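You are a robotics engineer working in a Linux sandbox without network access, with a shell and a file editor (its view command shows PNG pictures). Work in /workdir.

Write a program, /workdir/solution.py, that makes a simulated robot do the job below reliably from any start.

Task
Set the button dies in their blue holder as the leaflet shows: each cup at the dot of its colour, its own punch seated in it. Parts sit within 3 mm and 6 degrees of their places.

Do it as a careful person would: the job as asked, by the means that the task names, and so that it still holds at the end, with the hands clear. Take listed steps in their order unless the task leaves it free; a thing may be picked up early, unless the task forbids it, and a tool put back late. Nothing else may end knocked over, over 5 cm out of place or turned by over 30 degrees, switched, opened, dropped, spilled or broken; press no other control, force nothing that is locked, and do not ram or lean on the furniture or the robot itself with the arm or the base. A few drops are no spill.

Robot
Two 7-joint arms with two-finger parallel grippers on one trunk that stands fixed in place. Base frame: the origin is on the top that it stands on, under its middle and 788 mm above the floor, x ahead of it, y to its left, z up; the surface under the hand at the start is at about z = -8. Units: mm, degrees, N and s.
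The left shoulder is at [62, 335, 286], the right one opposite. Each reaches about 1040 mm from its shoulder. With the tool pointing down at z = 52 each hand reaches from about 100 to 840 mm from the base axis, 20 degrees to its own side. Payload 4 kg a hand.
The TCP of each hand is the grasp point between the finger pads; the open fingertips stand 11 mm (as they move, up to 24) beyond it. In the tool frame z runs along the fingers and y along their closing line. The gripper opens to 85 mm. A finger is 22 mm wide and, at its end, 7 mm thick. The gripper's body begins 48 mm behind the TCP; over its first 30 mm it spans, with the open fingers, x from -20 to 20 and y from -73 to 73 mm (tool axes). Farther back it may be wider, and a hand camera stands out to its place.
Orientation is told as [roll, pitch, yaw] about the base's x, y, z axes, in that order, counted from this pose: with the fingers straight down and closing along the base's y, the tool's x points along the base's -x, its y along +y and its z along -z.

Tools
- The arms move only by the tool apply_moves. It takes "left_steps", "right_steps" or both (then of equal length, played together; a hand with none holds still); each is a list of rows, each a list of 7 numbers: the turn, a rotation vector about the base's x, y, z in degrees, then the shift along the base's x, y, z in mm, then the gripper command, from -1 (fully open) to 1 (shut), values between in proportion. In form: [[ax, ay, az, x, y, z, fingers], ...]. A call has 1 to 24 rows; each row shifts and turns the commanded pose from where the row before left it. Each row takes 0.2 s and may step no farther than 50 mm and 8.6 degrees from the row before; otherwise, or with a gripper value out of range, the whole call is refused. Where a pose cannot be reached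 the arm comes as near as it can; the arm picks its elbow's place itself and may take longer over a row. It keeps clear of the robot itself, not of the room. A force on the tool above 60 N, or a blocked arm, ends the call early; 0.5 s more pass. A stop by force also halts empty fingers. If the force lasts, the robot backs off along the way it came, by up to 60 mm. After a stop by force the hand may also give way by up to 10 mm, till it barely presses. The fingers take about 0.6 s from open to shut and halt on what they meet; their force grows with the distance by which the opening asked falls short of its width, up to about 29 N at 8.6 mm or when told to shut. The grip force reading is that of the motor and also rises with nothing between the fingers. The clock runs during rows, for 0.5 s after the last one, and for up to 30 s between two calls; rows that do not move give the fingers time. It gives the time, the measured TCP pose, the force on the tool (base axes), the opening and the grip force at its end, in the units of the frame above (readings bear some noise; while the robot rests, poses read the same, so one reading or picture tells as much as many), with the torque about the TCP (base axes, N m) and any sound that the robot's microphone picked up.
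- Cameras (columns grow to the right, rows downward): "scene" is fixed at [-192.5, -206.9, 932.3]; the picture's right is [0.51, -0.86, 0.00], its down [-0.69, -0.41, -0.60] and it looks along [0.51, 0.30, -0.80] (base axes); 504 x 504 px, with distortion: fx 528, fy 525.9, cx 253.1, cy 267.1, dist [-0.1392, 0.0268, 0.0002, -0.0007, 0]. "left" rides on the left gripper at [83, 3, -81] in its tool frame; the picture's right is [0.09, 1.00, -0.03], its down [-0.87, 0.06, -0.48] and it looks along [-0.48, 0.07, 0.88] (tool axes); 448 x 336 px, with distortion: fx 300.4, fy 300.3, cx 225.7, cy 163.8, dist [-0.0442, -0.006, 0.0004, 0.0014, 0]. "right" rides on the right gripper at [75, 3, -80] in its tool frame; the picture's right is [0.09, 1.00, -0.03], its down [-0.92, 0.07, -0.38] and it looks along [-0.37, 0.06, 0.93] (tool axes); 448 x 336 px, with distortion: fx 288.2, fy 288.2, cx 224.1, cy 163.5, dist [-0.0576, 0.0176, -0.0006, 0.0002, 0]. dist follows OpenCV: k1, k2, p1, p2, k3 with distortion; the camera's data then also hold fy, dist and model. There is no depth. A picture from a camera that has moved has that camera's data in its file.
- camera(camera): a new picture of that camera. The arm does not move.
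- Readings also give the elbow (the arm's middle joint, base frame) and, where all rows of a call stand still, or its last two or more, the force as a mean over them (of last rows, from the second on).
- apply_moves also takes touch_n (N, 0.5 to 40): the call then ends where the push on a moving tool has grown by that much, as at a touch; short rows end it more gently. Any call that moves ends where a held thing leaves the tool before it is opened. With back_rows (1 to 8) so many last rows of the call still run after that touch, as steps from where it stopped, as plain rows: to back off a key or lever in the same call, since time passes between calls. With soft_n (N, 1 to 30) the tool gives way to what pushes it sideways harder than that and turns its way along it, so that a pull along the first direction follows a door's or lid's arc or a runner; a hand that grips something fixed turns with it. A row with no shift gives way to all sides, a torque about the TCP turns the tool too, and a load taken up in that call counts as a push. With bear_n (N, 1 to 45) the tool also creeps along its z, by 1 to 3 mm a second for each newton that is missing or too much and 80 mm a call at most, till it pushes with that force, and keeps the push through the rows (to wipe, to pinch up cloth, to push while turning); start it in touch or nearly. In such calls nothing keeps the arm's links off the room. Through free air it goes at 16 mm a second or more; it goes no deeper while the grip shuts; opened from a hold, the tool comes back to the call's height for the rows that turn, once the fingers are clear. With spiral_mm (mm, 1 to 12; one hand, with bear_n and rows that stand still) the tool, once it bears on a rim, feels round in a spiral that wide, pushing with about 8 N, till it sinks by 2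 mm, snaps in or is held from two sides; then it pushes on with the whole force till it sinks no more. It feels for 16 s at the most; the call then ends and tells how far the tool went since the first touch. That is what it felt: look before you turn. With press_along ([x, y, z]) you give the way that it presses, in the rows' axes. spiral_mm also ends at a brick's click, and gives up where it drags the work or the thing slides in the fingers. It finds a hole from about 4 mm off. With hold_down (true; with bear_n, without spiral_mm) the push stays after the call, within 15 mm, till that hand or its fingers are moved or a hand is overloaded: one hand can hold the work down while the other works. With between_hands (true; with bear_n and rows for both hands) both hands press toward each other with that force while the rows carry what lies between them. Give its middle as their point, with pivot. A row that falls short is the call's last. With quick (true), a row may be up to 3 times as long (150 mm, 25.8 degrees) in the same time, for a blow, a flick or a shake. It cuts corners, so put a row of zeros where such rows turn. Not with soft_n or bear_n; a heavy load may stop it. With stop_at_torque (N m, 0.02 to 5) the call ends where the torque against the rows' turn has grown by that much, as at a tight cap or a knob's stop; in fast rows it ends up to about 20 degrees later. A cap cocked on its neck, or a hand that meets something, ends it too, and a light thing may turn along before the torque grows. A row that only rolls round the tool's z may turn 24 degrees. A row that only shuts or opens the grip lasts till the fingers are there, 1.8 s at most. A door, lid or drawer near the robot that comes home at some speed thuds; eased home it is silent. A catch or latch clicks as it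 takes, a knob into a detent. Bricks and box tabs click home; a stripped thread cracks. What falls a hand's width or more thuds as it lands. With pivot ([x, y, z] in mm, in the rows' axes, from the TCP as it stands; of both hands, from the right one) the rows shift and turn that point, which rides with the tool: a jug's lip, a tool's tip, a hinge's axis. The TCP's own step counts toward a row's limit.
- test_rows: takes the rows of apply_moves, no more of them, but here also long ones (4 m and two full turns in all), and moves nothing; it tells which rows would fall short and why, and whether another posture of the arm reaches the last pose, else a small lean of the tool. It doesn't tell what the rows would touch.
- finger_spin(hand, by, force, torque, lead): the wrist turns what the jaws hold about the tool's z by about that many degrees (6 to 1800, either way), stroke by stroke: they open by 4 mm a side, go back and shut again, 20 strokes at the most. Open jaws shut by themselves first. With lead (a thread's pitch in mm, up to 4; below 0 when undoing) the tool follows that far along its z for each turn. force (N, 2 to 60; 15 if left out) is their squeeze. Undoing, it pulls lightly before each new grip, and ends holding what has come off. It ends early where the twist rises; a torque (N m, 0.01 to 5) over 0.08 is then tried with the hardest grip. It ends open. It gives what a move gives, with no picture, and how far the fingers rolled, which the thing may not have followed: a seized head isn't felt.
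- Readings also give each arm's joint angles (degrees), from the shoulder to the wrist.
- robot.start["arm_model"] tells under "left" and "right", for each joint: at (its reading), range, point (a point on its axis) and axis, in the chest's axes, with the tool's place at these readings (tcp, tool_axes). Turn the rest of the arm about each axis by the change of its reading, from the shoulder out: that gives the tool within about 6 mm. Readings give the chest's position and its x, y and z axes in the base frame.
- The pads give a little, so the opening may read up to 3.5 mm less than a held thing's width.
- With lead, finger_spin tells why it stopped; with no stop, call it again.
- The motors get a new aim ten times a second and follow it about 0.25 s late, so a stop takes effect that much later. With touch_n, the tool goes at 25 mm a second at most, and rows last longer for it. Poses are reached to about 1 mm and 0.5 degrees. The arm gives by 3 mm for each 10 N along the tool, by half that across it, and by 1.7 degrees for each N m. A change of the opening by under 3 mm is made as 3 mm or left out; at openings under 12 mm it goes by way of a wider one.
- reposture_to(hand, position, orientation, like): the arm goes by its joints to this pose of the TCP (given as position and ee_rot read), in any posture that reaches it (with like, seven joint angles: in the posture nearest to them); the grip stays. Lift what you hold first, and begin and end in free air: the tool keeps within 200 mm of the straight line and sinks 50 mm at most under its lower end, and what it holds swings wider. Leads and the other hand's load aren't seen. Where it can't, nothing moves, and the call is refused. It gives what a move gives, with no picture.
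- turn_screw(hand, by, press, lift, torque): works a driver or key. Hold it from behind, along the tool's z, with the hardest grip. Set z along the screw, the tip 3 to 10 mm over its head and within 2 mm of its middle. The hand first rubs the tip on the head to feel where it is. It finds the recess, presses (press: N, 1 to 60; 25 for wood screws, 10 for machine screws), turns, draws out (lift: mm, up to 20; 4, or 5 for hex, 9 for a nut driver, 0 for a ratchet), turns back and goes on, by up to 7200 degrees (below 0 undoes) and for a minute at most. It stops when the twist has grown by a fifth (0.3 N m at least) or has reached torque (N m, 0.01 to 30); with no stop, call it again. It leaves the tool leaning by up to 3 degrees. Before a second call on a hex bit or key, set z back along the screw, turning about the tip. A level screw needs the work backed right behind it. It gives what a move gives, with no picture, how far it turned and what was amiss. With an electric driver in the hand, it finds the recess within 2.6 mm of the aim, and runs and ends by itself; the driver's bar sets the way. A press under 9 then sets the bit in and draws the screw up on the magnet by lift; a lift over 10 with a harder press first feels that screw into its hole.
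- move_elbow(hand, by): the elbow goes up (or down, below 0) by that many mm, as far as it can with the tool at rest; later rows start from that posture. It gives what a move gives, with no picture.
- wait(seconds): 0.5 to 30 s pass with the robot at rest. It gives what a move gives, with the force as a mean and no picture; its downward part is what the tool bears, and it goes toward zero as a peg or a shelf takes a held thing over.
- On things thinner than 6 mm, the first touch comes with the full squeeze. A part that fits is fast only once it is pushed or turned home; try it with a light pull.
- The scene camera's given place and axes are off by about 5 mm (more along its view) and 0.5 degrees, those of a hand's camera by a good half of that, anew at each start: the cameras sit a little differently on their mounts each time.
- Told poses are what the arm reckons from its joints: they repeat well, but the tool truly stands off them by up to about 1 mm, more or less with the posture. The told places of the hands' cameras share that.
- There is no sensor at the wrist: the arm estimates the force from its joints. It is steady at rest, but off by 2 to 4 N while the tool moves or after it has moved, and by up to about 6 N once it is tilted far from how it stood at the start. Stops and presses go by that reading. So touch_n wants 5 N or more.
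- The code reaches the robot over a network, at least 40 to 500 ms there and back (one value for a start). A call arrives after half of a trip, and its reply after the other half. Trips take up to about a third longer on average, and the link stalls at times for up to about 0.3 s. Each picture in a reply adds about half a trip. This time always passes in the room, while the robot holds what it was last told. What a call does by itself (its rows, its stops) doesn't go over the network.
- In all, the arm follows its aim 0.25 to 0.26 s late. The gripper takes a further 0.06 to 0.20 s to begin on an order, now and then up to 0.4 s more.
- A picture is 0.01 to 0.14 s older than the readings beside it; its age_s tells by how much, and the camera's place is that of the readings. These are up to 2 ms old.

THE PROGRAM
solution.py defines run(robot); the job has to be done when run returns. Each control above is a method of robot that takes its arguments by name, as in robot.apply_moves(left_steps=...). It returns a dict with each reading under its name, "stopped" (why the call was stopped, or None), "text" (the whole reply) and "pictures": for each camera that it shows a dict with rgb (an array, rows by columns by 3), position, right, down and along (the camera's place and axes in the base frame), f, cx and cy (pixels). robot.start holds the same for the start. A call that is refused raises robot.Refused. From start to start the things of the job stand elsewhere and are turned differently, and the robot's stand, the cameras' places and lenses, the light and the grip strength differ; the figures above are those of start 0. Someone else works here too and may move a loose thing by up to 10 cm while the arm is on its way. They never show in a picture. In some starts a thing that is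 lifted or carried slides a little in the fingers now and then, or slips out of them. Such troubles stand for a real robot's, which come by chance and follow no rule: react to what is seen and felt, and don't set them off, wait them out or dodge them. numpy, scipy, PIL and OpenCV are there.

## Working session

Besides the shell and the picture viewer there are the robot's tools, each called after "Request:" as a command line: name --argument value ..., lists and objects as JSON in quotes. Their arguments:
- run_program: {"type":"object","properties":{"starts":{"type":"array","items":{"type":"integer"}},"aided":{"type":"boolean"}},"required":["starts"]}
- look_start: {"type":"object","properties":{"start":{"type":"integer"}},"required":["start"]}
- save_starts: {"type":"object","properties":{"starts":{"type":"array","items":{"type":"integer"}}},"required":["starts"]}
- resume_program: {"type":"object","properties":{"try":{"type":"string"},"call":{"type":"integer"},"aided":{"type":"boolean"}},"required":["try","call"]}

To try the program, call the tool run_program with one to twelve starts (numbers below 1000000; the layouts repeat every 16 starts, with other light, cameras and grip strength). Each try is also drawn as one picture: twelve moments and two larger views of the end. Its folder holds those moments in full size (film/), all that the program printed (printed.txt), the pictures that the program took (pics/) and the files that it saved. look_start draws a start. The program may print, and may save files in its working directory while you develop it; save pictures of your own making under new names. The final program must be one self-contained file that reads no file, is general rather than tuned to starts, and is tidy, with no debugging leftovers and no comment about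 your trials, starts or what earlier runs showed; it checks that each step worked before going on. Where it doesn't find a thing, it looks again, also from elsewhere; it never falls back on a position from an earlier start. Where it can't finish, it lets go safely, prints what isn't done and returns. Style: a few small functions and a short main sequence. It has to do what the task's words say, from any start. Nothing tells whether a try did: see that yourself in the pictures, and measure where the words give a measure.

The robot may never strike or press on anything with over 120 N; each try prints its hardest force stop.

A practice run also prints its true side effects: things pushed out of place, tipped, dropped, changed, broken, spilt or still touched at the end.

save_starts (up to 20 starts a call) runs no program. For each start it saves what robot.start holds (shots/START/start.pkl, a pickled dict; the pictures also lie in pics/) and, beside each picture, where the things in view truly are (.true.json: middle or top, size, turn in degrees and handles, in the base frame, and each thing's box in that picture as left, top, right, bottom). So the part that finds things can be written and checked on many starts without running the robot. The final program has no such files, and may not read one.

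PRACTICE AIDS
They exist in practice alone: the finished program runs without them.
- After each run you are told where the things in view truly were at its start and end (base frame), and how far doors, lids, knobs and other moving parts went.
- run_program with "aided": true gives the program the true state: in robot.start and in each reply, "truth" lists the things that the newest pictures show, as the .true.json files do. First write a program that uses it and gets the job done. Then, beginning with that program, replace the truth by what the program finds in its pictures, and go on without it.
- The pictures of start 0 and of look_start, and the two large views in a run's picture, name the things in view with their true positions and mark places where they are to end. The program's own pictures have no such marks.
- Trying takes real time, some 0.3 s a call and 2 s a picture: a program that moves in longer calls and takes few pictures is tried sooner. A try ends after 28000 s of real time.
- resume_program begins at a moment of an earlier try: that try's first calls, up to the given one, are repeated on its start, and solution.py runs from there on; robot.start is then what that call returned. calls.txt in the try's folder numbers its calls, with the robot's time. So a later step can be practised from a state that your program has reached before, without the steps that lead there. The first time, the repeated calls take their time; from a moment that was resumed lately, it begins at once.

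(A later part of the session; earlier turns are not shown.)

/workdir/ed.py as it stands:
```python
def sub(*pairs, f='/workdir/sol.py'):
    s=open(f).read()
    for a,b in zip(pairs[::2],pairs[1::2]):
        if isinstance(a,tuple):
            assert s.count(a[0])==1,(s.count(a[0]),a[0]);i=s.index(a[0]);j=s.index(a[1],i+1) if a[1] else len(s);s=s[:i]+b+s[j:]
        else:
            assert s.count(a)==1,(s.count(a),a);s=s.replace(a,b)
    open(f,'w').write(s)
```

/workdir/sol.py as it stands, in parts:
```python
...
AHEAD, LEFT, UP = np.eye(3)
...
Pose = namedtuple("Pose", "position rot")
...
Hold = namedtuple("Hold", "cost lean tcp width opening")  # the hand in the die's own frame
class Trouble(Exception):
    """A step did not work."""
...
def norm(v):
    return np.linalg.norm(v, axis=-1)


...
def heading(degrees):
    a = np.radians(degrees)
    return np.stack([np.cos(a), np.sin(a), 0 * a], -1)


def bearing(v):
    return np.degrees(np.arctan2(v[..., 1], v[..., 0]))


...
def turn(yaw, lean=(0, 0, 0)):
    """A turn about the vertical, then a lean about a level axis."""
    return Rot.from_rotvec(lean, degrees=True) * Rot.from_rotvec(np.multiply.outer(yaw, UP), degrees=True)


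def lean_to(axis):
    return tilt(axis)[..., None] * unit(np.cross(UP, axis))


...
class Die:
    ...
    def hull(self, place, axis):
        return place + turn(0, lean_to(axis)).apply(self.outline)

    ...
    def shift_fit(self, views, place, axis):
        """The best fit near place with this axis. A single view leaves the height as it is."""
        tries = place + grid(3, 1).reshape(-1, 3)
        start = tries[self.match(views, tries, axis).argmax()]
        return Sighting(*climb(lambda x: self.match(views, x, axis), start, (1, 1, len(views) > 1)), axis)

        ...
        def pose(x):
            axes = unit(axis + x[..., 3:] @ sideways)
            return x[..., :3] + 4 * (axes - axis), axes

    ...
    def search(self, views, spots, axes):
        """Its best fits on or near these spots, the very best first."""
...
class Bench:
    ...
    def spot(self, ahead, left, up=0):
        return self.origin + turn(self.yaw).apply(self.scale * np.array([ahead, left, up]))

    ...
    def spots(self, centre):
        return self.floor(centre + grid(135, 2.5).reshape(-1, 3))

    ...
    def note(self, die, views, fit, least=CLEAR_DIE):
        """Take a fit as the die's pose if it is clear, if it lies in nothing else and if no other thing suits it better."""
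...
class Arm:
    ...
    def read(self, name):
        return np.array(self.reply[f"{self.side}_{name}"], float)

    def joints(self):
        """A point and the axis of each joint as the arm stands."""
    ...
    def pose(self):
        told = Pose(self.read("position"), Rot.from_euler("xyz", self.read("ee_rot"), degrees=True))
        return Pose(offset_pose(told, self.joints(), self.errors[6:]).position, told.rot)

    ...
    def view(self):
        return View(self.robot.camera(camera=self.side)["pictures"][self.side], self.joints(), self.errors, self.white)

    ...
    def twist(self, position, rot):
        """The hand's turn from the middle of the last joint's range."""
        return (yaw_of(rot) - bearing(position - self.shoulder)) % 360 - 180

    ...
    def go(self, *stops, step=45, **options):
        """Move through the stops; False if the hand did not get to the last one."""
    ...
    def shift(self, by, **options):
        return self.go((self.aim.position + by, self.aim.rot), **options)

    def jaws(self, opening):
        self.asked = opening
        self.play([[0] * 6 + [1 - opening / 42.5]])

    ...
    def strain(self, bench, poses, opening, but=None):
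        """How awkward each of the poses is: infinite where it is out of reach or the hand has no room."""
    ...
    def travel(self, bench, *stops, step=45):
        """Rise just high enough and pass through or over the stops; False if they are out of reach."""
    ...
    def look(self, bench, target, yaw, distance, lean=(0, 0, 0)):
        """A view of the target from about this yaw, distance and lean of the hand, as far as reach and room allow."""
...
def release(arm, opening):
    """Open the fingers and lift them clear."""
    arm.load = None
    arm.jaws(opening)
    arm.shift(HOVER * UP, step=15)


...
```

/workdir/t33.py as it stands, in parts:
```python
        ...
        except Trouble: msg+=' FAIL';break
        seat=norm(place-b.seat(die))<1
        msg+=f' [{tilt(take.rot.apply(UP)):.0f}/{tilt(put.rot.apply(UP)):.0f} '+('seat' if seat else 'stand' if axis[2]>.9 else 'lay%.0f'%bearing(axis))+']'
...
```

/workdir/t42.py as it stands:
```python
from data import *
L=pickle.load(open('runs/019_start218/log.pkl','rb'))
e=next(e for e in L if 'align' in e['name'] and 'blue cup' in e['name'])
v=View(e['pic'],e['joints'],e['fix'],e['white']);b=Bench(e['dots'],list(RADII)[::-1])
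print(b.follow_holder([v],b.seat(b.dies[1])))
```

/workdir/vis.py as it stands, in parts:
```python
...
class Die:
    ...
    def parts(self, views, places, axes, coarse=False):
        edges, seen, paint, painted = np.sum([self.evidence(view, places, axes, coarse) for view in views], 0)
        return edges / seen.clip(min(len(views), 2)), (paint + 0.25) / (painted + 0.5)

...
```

```bash
cd /workdir && python - <<'EOF'
from ed import sub
sub(("AHEAD, LEFT, UP = np.eye(3)","Pose = namedtuple"),
'''AHEAD, LEFT, UP = np.eye(3)

# The die set
RADII = {"red": 11.5, "yellow": 12.9, "green": 14.85, "blue": 16.75, "black": 19.1}
HUES = {"red": (4, 20), "yellow": (47, 14), "green": (115, 40), "blue": (205, 40), "wood": (30, 16)}  # middle, half width
DOT_SPAN, DOT_RADIUS, DOT_TO_HOLE = 201.8, 4.55, np.array([28.8, -7.4, 0])
HOLDER_SIZE, DOTS_TO_MIDDLE = np.array([66, 261.6, 22.8]), np.array([24.5, -11.4, -11.4])
SEAT_HEIGHT = {"cup": 19, "punch": 32.5}  # of a seated die's place over the holder
SEAT_DEPTH = {"cup": 15, "punch": 8.2}  # how far a die sinks into its seat

# The bench, counted from the middle of the holder's top
BOARD_SIZE, BOARD_MIDDLE = np.array([213, 587, 24]), np.array([-5, 0, -34.8])
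LANE = -64  # how far ahead the free strip of board lies along which the dies are carried
FIELD = {"cup": 220, "punch": -220}  # how far left the search for the loose dies begins
KEEP_OUT = np.array([[(125, 420, 0), (330, 160, 220)],  # middle and size of the room left to the iron,
                     [(0, -520, 0), (600, 260, 80)],  # the spools
                     [(0, -770, 0), (600, 400, 580)]])  # and the sewing machine

# The robot
POSTS = [([60, 330, 0], 90), ([60, -330, 0], 90), ([0, 0, 0], 65)]  # the arms' feet and the camera's mast
PAD, WRIST = 15.8, 310  # the pads' holding spot lies beyond the TCP, the wrist behind it
UPPER_ARM, FOREARM = 420, 314
HOVER = 58  # how far from a grip the hand pauses to look
SPINS = np.arange(0, 360, 15)  # the turns about a die's axis at which a hold is considered

# The least scores that count as seen
CLEAR_DOT, CLEAR_COLLAR = 0.35, 0.25
FAINT_DIE, CLEAR_DIE, SURE_DIE = 0.155, 0.19, 0.215

''',
"self.spot(-66, left)","self.spot(LANE, left)","bench.spot(-62, left)","bench.spot(LANE, left)","bench.spot(-62, 0.6","bench.spot(LANE, 0.6",
"[2:].min(0) > 28]","[2:].min(0) > 27]",
("        self.spins = 24\n","    def shun"),
'''        spins = bearing(axis) + bench.yaw * (axis[2] == 1) + np.tile(SPINS, len(ways.cost))
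        frames, ways = turn(spins, lean_to(axis)), Hold(*[np.repeat(column, len(SPINS), 0) for column in ways])
        self.poses = Pose(place + frames.apply(ways.tcp), frames * turn(0, ways.lean))
        self.strains = arm.strain(bench, self.poses, ways.opening, die).reshape(-1, len(SPINS))
        self.arm, self.place, self.axis = arm, place, axis

''',
"hold * self.spins +","hold * len(SPINS) +",
'''class Arm:
    def __init__''','''class Arm:
    """One arm with its hand and camera. Its poses allow for the offsets of its joints, once these are measured."""

    def __init__''',
'''        self.aim, self.asked, self.load = self.pose(), 85, None
''','''        self.aim, self.asked = self.pose(), 85  # the commanded pose and opening
        self.load = self.gripped = None  # the held die and the jaws' opening on it
        self.held = self.hull = None  # its place and outline in the hand's frame
''',
'''

# Finding
''','''
    def unpark(self):
        self.go((np.array([320, 150 * self.own_side, 330]), turn(60 * self.own_side)))


# Finding
''',
"        left.go((np.array([320, 150, 330]), turn(60)))\n","        left.unpark()\n",
'''    release(arm, max(arm.asked, min(85, float(arm.read("opening")) + 12 * (arm.asked == 0))))''',
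'''    release(arm, arm.asked or min(85, float(arm.read("opening")) + 12))''',
'''            any(bench.note(die, views, fit) for fit in die.search(views, bench.spots(field), UP[None]))
''','''            for fit in die.search(views, bench.spots(field), UP[None]):
                if bench.note(die, views, fit):
                    break
''')
EOF
python -m pyflakes sol.py 2>/dev/null; awk 'length>125' sol.py | wc -l; grep -n 'print(' sol.py; sed -n '/^def pick/,$p' sol.py; python t33.py 1 2; cp sol.py solution.py; cp sol.py sol_v4.py
```

```text
3
962:            print(f"{die.name}: {trouble}")
975:            print(f"{die.name}: {trouble}")
1018:        print(f"Stopped: {trouble}")
1022:    print("Not seated: " + ", ".join(missing) if missing else "All cups and punches are seated.")
def pick(arm, bench, die, hold, pose):
    """See that the die is still there, and grip it."""
    offset = pose.position - die.place
    arm.asked = hold.opening
    if not arm.travel(bench, (pose.position + HOVER * pose.rot.apply(UP), pose.rot)):
        raise Trouble("the arm does not reach it")
    views = [arm.view()]
    if not bench.note(die, views, die.shift_fit(views, die.place, die.axis)):
        raise Trouble("it is not where it was")
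    arm.go((die.place + offset + 30 * UP, pose.rot))
    if not arm.go((die.place + offset, pose.rot), step=5, touch_n=8) and norm(arm.aim.position - die.place - offset) > 3:
        raise Trouble("the fingers met something")
    arm.jaws(0)
    if abs(arm.read("opening") - hold.width) > 3.5:
        raise Trouble("the fingers did not get it")
    now = arm.pose()
    arm.load, arm.gripped, die.seated = die, arm.read("opening"), False
    arm.held = now.rot.inv().apply(die.place - now.position)
    arm.held[1] = -pose.rot.inv().apply(offset)[1]
    arm.hull = arm.held + now.rot.inv().apply(die.hull(0, die.axis))
    if not arm.shift(20 * UP, step=5, touch_n=15):
        arm.load = None
        raise Trouble("it does not come up")


def carry(arm, bench, pose):
    """Take the held die to over the pose, along the front of the holder rather than over the seated dies."""
    first, last = [(stop.position - bench.origin) @ heading(bench.yaw + 90) / bench.scale for stop in (arm.aim, pose)]
    upright = turn(yaw_of(pose.rot))
    lane = [(bench.spot(LANE, left) - upright.apply(arm.held), upright) for left in (np.clip(first, -150, 150), last)]
    if not arm.travel(bench, *lane, pose, step=20):
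        raise Trouble("the arm does not reach its place")


def lower(arm, place):
    """Lower the held die onto a place until it touches; how far above the place it stopped."""
    goal = place - arm.aim.rot.apply(arm.held)
    arm.shift((goal - arm.aim.position) * [1, 1, 0], step=20)
    arm.go((goal - 5 * UP, arm.aim.rot), step=2.5, touch_n=6)
    return arm.pose().position[2] - goal[2]


def align(arm, bench, die):
    """Over its seat, see where the holder is now, and how far the held die has slid down in the fingers."""
    rot, view = arm.aim.rot, arm.view()
    if not bench.follow_holder([view], bench.seat(die)):
        bench.move_holder(find_holder(arm, bench)[1])
        arm.travel(bench, (bench.seat(die) - rot.apply(arm.held), rot), step=20)
        view = arm.view()
    slides, now = np.arange(-2, 14, 0.5), arm.pose()
    return slides[die.match([view], now.position + now.rot.apply(arm.held) - slides[:, None] * UP, UP).argmax()]


def feel_in(arm, place, spiral):
    """Slide the held die round on the rim it stands on till it sinks; how far above the place it stopped."""
    arm.play([[0] * 6 + [1]] * 2, bear_n=8, spiral_mm=spiral, press_along=[0, 0, -1])
    arm.aim = arm.pose()
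    arm.shift(-8 * UP, step=2, touch_n=5)
    return (arm.aim.position + arm.aim.rot.apply(arm.held) - place)[2]


def insert(arm, bench, die):
    """Put the held die into its seat."""
    for spiral in (3, 5):
        limit = align(arm, bench, die) + SEAT_DEPTH[die.kind] / 2
        hover = arm.aim
        if lower(arm, bench.seat(die)) < limit or feel_in(arm, bench.seat(die), spiral) < limit:
            return
        arm.go(hover, step=10)
    raise Trouble("it will not go in")


def release(arm, opening):
    """Open the fingers and lift them clear."""
    arm.load = None
    arm.jaws(opening)
    arm.shift(HOVER * UP, step=15)


def move(arm, bench, die):
    """Take a die to its seat, or a step nearer to it, and see whether it is there."""
    arm.raise_elbow()
    hold, take, put, place, axis = plan(arm, bench, die)
    die.tried.append(take)
    to_seat = norm(place - bench.seat(die)) < 1
    pick(arm, bench, die, hold, take)
    carry(arm, bench, put)
    if to_seat:
        insert(arm, bench, die)
        place = bench.seat(die)
    else:
        lower(arm, place)
    die.place, die.axis = place, axis
    release(arm, hold.opening)
    views = [arm.view()]
    if to_seat and bench.follow_holder(views, place):
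        bench.note(die, views, die.shift_fit(views, bench.seat(die), UP))


def let_go(arm, bench):
    """After a trouble: put down what is still held, and lift the hand clear."""
    if arm.load:
        die = arm.load
        try:
            for spot in bench.free_spots(die)[:1]:
                arm.travel(bench, (spot - arm.aim.rot.apply(arm.held), arm.aim.rot), step=20)
            die.place = bench.floor(arm.aim.position + arm.aim.rot.apply(arm.held))
            die.place = die.place + lower(arm, die.place) * UP
        except Trouble as trouble:
            print(f"{die.name}: {trouble}")
    release(arm, arm.asked or min(85, float(arm.read("opening")) + 12))


def set_die(arm, bench, die):
    """Seat one die, finding it anew whenever a step goes wrong."""
    for attempt in range(6):
        try:
            if attempt or not die.seen:
                find_die(arm, bench, die)
            if not die.seated:
                move(arm, bench, die)
        except (Trouble, arm.robot.Refused) as trouble:
            print(f"{die.name}: {trouble}")
            let_go(arm, bench)
            if isinstance(trouble, Stuck):
                return
        if die.seated:
            return


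def check_holder(arm, bench, dies):
    """Look at the holder from three sides and see which of the dies are truly seated."""
    views = arm.look_around(bench, bench.holder().position + 30 * UP, 270)
    if not bench.follow_holder(views, bench.holder().position):
        bench.move_holder(find_holder(arm, bench)[1])
    for die in dies:
        bench.note(die, views, die.fit(views, die.place, die.axis))


def set_dies(arm, bench, dies):
    """Seat the dies, those nearest to the front of the holder first, so that none is carried over another."""
    for _ in range(3):
        for die in sorted(dies, key=lambda die: norm(die.place - bench.spot(LANE, 0.6 * FIELD[die.kind]))):
            if not die.seated:
                set_die(arm, bench, die)
        check_holder(arm, bench, dies)
        if all(die.seated for die in dies):
            return


def run(robot):
    left, right, dies = Arm(robot, "left"), Arm(robot, "right"), []
    try:
        left.park()
        bench = Bench(*measure_holder(right))
        dies, cups, punches = bench.dies, bench.dies[:5], bench.dies[5:]
        survey(right, bench, "punch")
        survey(right, bench, "cup")
        set_dies(right, bench, cups)
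        right.park()
        left.unpark()
        bench.move_holder(measure_holder(left)[0])
        survey(left, bench, "punch")
        set_dies(left, bench, [punch for cup, punch in zip(cups, punches) if cup.seated])
    except (Trouble, robot.Refused) as trouble:
        print(f"Stopped: {trouble}")
    right.park()
    left.park()
    missing = [die.name for die in dies if not die.seated] if dies else ["all dies"]
    print("Not seated: " + ", ".join(missing) if missing else "All cups and punches are seated.")
1 blue cup holder [276. 106.] at [-72. -12.  -6.] tilt 90 az 29: [35/55 seat] 3s
2 yellow cup holder [254.  24.] at [-1. 91. 13.] tilt 90 az -17: [45/45 seat] 3s
```

```bash
cd /workdir && python - <<'EOF'
from ed import sub
sub(("def pick(arm","def carry"),
'''def approach(arm, bench, die, hold, pose):
    """See that the die is still there, and bring the open fingers down round it."""
    offset = pose.position - die.place
    arm.asked = hold.opening
    if not arm.travel(bench, (pose.position + HOVER * pose.rot.apply(UP), pose.rot)):
        raise Trouble("the arm does not reach it")
    views = [arm.view()]
    if not bench.note(die, views, die.shift_fit(views, die.place, die.axis)):
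        raise Trouble("it is not where it was")
    goal = die.place + offset
    arm.go((goal + 30 * UP, pose.rot))
    if not arm.go((goal, pose.rot), step=5, touch_n=8) and norm(arm.aim.position - goal) > 3:
        raise Trouble("the fingers met something")


def pick(arm, die, hold):
    """Grip the die, which the jaws centre between them, and lift it."""
    arm.jaws(0)
    if abs(arm.read("opening") - hold.width) > 3.5:
        raise Trouble("the fingers did not get it")
    now = arm.pose()
    arm.load, arm.gripped, die.seated = die, arm.read("opening"), False
    arm.held = now.rot.inv().apply(die.place - now.position)
    arm.held[1] = turn(0, -hold.lean).apply(-hold.tcp)[1]
    arm.hull = arm.held + now.rot.inv().apply(die.hull(0, die.axis))
    if not arm.shift(20 * UP, step=5, touch_n=15):
        arm.load = None
        raise Trouble("it does not come up")


''',
"    pick(arm, bench, die, hold, take)\n","    approach(arm, bench, die, hold, take)\n    pick(arm, die, hold)\n")
EOF
awk 'length>124 {print NR": "$0}' sol.py
cat > t43.py <<'EOF'
exec(open('t33.py').read().replace("        seat=norm(","        print(-take.rot.inv().apply(take.position-die.place)[1], turn(0,-h.lean).apply(-h.tcp)[1], -take.rot.inv().apply(take.position-die.place)-turn(0,-h.lean).apply(-h.tcp))\n        seat=norm("))
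EOF
python t43.py 1 2
```

```text
95:     return Pose(pose.position + np.cross(turns, pose.position - joints[:, 0]).sum(0), Rot.from_rotvec(turns.sum(0)) * pose.rot)
436:         """The distances from the points to the leaflet behind the board, the things beside it, and the robot's own parts."""
533:         self.eye, self.gaze = self.aim.rot.inv().apply([pic["position"] - self.aim.position, pic["along"] - 0.1 * pic["down"]])
543:         for angle, point, axis in zip(self.read("joint angles") - self.model["at"], self.model["point"], self.model["axis"]):
579:         marks = [np.r_[position, lean_to(rot.apply(UP)), self.twist(position, rot) + 180 + bearing(position - self.shoulder)]
686:         return [self.look(bench, target, yaw, distance, slant * heading(yaw - 90) - lean * self.own_side * heading(bench.yaw))
-3.5633494507723594e-15 0.0 [ 0. -0. -0.]
1 blue cup holder [276. 106.] at [-72. -12.  -6.] tilt 90 az 29: [35/55 seat] 3s
7.83677505558436e-16 0.0 [-0.  0. -0.]
2 yellow cup holder [254.  24.] at [-1. 91. 13.] tilt 90 az -17: [45/45 seat] 3s
```

```bash
cd /workdir && python - <<'EOF'
from ed import sub
sub('''    return Pose(pose.position + np.cross(turns, pose.position - joints[:, 0]).sum(0), Rot.from_rotvec(turns.sum(0)) * pose.rot)
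''','''    shifts = np.cross(turns, pose.position - joints[:, 0])
    return Pose(pose.position + shifts.sum(0), Rot.from_rotvec(turns.sum(0)) * pose.rot)
''',
"to the leaflet behind the board, the things beside it, and the robot's own parts.","to the leaflet behind the board, the things beside it, and the robot.",
'''        self.eye, self.gaze = self.aim.rot.inv().apply([pic["position"] - self.aim.position, pic["along"] - 0.1 * pic["down"]])
''','''        self.eye = self.aim.rot.inv().apply(pic["position"] - self.aim.position)
        self.gaze = self.aim.rot.inv().apply(pic["along"] - 0.1 * pic["down"])
''',
'''        for angle, point, axis in zip(self.read("joint angles") - self.model["at"], self.model["point"], self.model["axis"]):
''','''        angles = self.read("joint angles") - self.model["at"]
        for angle, point, axis in zip(angles, self.model["point"], self.model["axis"]):
''',
'''        marks = [np.r_[position, lean_to(rot.apply(UP)), self.twist(position, rot) + 180 + bearing(position - self.shoulder)]
                 for position, rot in''','''        marks = [np.r_[at, lean_to(rot.apply(UP)), self.twist(at, rot) + 180 + bearing(at - self.shoulder)]
                 for at, rot in''',
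'''        return [self.look(bench, target, yaw, distance, slant * heading(yaw - 90) - lean * self.own_side * heading(bench.yaw))
''','''        sideways = -lean * self.own_side * heading(bench.yaw)
        return [self.look(bench, target, yaw, distance, slant * heading(yaw - 90) + sideways)
''')
EOF
python t33.py 1 1; python t42.py; cp sol.py solution.py; cp sol.py sol_v4.py
```

```text
1 blue cup holder [276. 106.] at [-72. -12.  -6.] tilt 90 az 29: [35/55 seat] 3s
False
```

Request:
run_program --starts '[4000,4010]'

```text
start 4000: the program ran to its end; ended at 533 s after 241 calls; force stops 0; side effects: none; picture: runs/020_start4000/film.png
truly, at the start (base frame, mm): red cup die middle [421.0, 223.0, 35.0], turned -102.0 degrees; red punch die middle [338.0, -202.0, 34.0], turned 94.0 degrees; yellow cup die middle [275.0, 201.0, 33.0], turned -97.0 degrees; yellow punch die middle [193.0, -187.0, 34.0], turned 129.0 degrees; green cup die middle [359.0, 201.0, 35.0], turned 157.0 degrees; green punch die middle [290.0, -232.0, 34.0], turned 36.0 degrees; blue cup die middle [308.0, 247.0, 35.0], turned 48.0 degrees; blue punch die middle [311.0, -291.0, 34.0], turned 46.0 degrees; black cup die middle [406.0, 152.0, 35.0], turned -78.0 degrees; black punch die middle [209.0, -249.0, 34.0], turned -39.0 degrees; iron heat dial middle [531.0, 359.0, 71.0], turned to 0.0 degrees (shut 0.0, open 270.0); die set leaflet middle [536.0, 51.0, 125.0], turned -102.0 degrees; iron middle [516.0, 362.0, 68.0], turned -12.0 degrees; die holder middle [317.0, -14.0, 27.0], turned -102.0 degrees; green work board middle [312.0, -13.0, 12.0], turned -102.0 degrees; coat button middle [438.0, 588.0, -1.0], turned -114.0 degrees
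truly, at the end (base frame, mm): red cup die middle [343.0, 85.0, 40.0], turned -43.0 degrees; red punch die middle [343.0, 85.0, 67.0], turned 94.0 degrees; yellow cup die middle [333.0, 39.0, 40.0], turned -141.0 degrees; yellow punch die middle [333.0, 39.0, 67.0], turned 129.0 degrees; green cup die middle [323.0, -9.0, 40.0], turned 158.0 degrees; green punch die middle [322.0, -9.0, 67.0], turned 36.0 degrees; blue cup die middle [312.0, -59.0, 40.0], turned 33.0 degrees; blue punch die middle [311.0, -59.0, 67.0], turned 47.0 degrees; black cup die middle [300.0, -112.0, 40.0], turned -78.0 degrees; black punch die middle [300.0, -112.0, 67.0], turned -53.0 degrees; presser foot lever middle [287.0, -625.0, 178.0], turned to 48.0 degrees (shut 0.0, open 50.0); sewing machine start key middle [248.0, -662.0, 170.0], slid to -0.0 (shut 0.0, open 2.0); sewing machine needle bar middle [266.0, -671.0, 152.0], slid to 0.0 (shut 0.0, open 24.0); sewing machine presser bar middle [288.0, -678.0, 109.0], slid to 12.0 (shut 0.0, open 12.0); sewing machine presser foot middle [278.0, -676.0, 69.0], slid to -0.0 (shut 0.0, open 5.0); bobbin winder start key middle [408.0, -479.0, 35.0], slid to -0.0 (shut 0.0, open 2.0)
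truly, parts that move: iron heat dial turns from 0 (shut) to 270 (open) degrees: 0 at the start, 0 to 0 on the way, 0 at the end; bobbin winder start key slides from 0 (shut) to 2 (open) mm: -0 at the start, -0 to -0 on the way, -0 at the end; starch bottle trigger turns from 0 (shut) to 20 (open) degrees: -0 at the start, -0 to -0 on the way, -0 at the end; presser foot lever turns from 0 (shut) to 50 (open) degrees: 48 at the start, 48 to 48 on the way, 48 at the end; sewing machine start key slides from 0 (shut) to 2 (open) mm: -0 at the start, -0 to -0 on the way, -0 at the end; sewing machine needle bar slides from 0 (shut) to 24 (open) mm: 0 at the start, 0 to 0 on the way, 0 at the end; sewing machine presser bar slides from 0 (shut) to 12 (open) mm: 12 at the start, 12 to 12 on the way, 12 at the end; sewing machine presser foot slides from 0 (shut) to 5 (open) mm: -0 at the start, -0 to -0 on the way, -0 at the end
All cups and punches are seated.

start 4010: the program ran to its end; ended at 464 s after 237 calls; force stops 0; side effects: none; picture: runs/020_start4010/film.png
truly, at the start (base frame, mm): red cup die middle [433.0, 227.0, 32.0], turned 47.0 degrees; red punch die middle [239.0, -173.0, 33.0], turned 104.0 degrees; yellow cup die middle [287.0, 198.0, 33.0], turned -100.0 degrees; yellow punch die middle [354.0, -184.0, 33.0], turned -38.0 degrees; green cup die middle [351.0, 221.0, 33.0], turned 3.0 degrees; green punch die middle [280.0, -227.0, 33.0], turned -24.0 degrees; blue cup die middle [299.0, 264.0, 33.0], turned -64.0 degrees; blue punch die middle [340.0, -237.0, 33.0], turned -168.0 degrees; black cup die middle [400.0, 175.0, 33.0], turned -100.0 degrees; black punch die middle [198.0, -233.0, 33.0], turned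 -6.0 degrees; die set leaflet middle [534.0, 80.0, 124.0], turned -100.0 degrees; die holder middle [319.0, 5.0, 26.0], turned -100.0 degrees; green work board middle [314.0, 6.0, 11.0], turned -100.0 degrees; iron heat dial middle [516.0, 387.0, 70.0], turned to 0.0 degrees (shut 0.0, open 270.0); coat button middle [413.0, 612.0, -2.0], turned -112.0 degrees; button dish middle [400.0, 630.0, 4.0], turned 170.0 degrees
truly, at the end (base frame, mm): red cup die middle [341.0, 104.0, 39.0], turned 2.0 degrees; red punch die middle [341.0, 104.0, 66.0], turned 103.0 degrees; yellow cup die middle [332.0, 58.0, 39.0], turned -100.0 degrees; yellow punch die middle [332.0, 57.0, 66.0], turned -38.0 degrees; green cup die middle [325.0, 10.0, 39.0], turned 3.0 degrees; green punch die middle [325.0, 10.0, 66.0], turned -24.0 degrees; blue cup die middle [316.0, -41.0, 39.0], turned -79.0 degrees; blue punch die middle [316.0, -41.0, 66.0], turned -168.0 degrees; black cup die middle [307.0, -94.0, 39.0], turned -100.0 degrees; black punch die middle [307.0, -94.0, 66.0], turned -36.0 degrees; presser foot lever middle [316.0, -607.0, 177.0], turned to 48.0 degrees (shut 0.0, open 50.0); sewing machine needle bar middle [296.0, -654.0, 151.0], slid to 0.0 (shut 0.0, open 24.0); sewing machine middle [303.0, -774.0, 151.0], turned -100.0 degrees; thread spool middle [333.0, -510.0, 17.0], turned -104.0 degrees; bobbin winder start key middle [430.0, -455.0, 34.0], slid to -0.0 (shut 0.0, open 2.0); bobbin winder spindle middle [465.0, -492.0, 35.0], turned to -0.0 degrees (shut 0.0, open 360.0)
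truly, parts that move: iron heat dial turns from 0 (shut) to 270 (open) degrees: 0 at the start, 0 to 0 on the way, 0 at the end; bobbin winder start key slides from 0 (shut) to 2 (open) mm: -0 at the start, -0 to -0 on the way, -0 at the end; presser foot lever turns from 0 (shut) to 50 (open) degrees: 48 at the start, 48 to 48 on the way, 48 at the end; sewing machine needle bar slides from 0 (shut) to 24 (open) mm: 0 at the start, 0 to 0 on the way, 0 at the end; bobbin winder spindle turns from 0 (shut) to 360 (open) degrees: -0 at the start, -0 to -0 on the way, -0 at the end
All cups and punches are seated.
```

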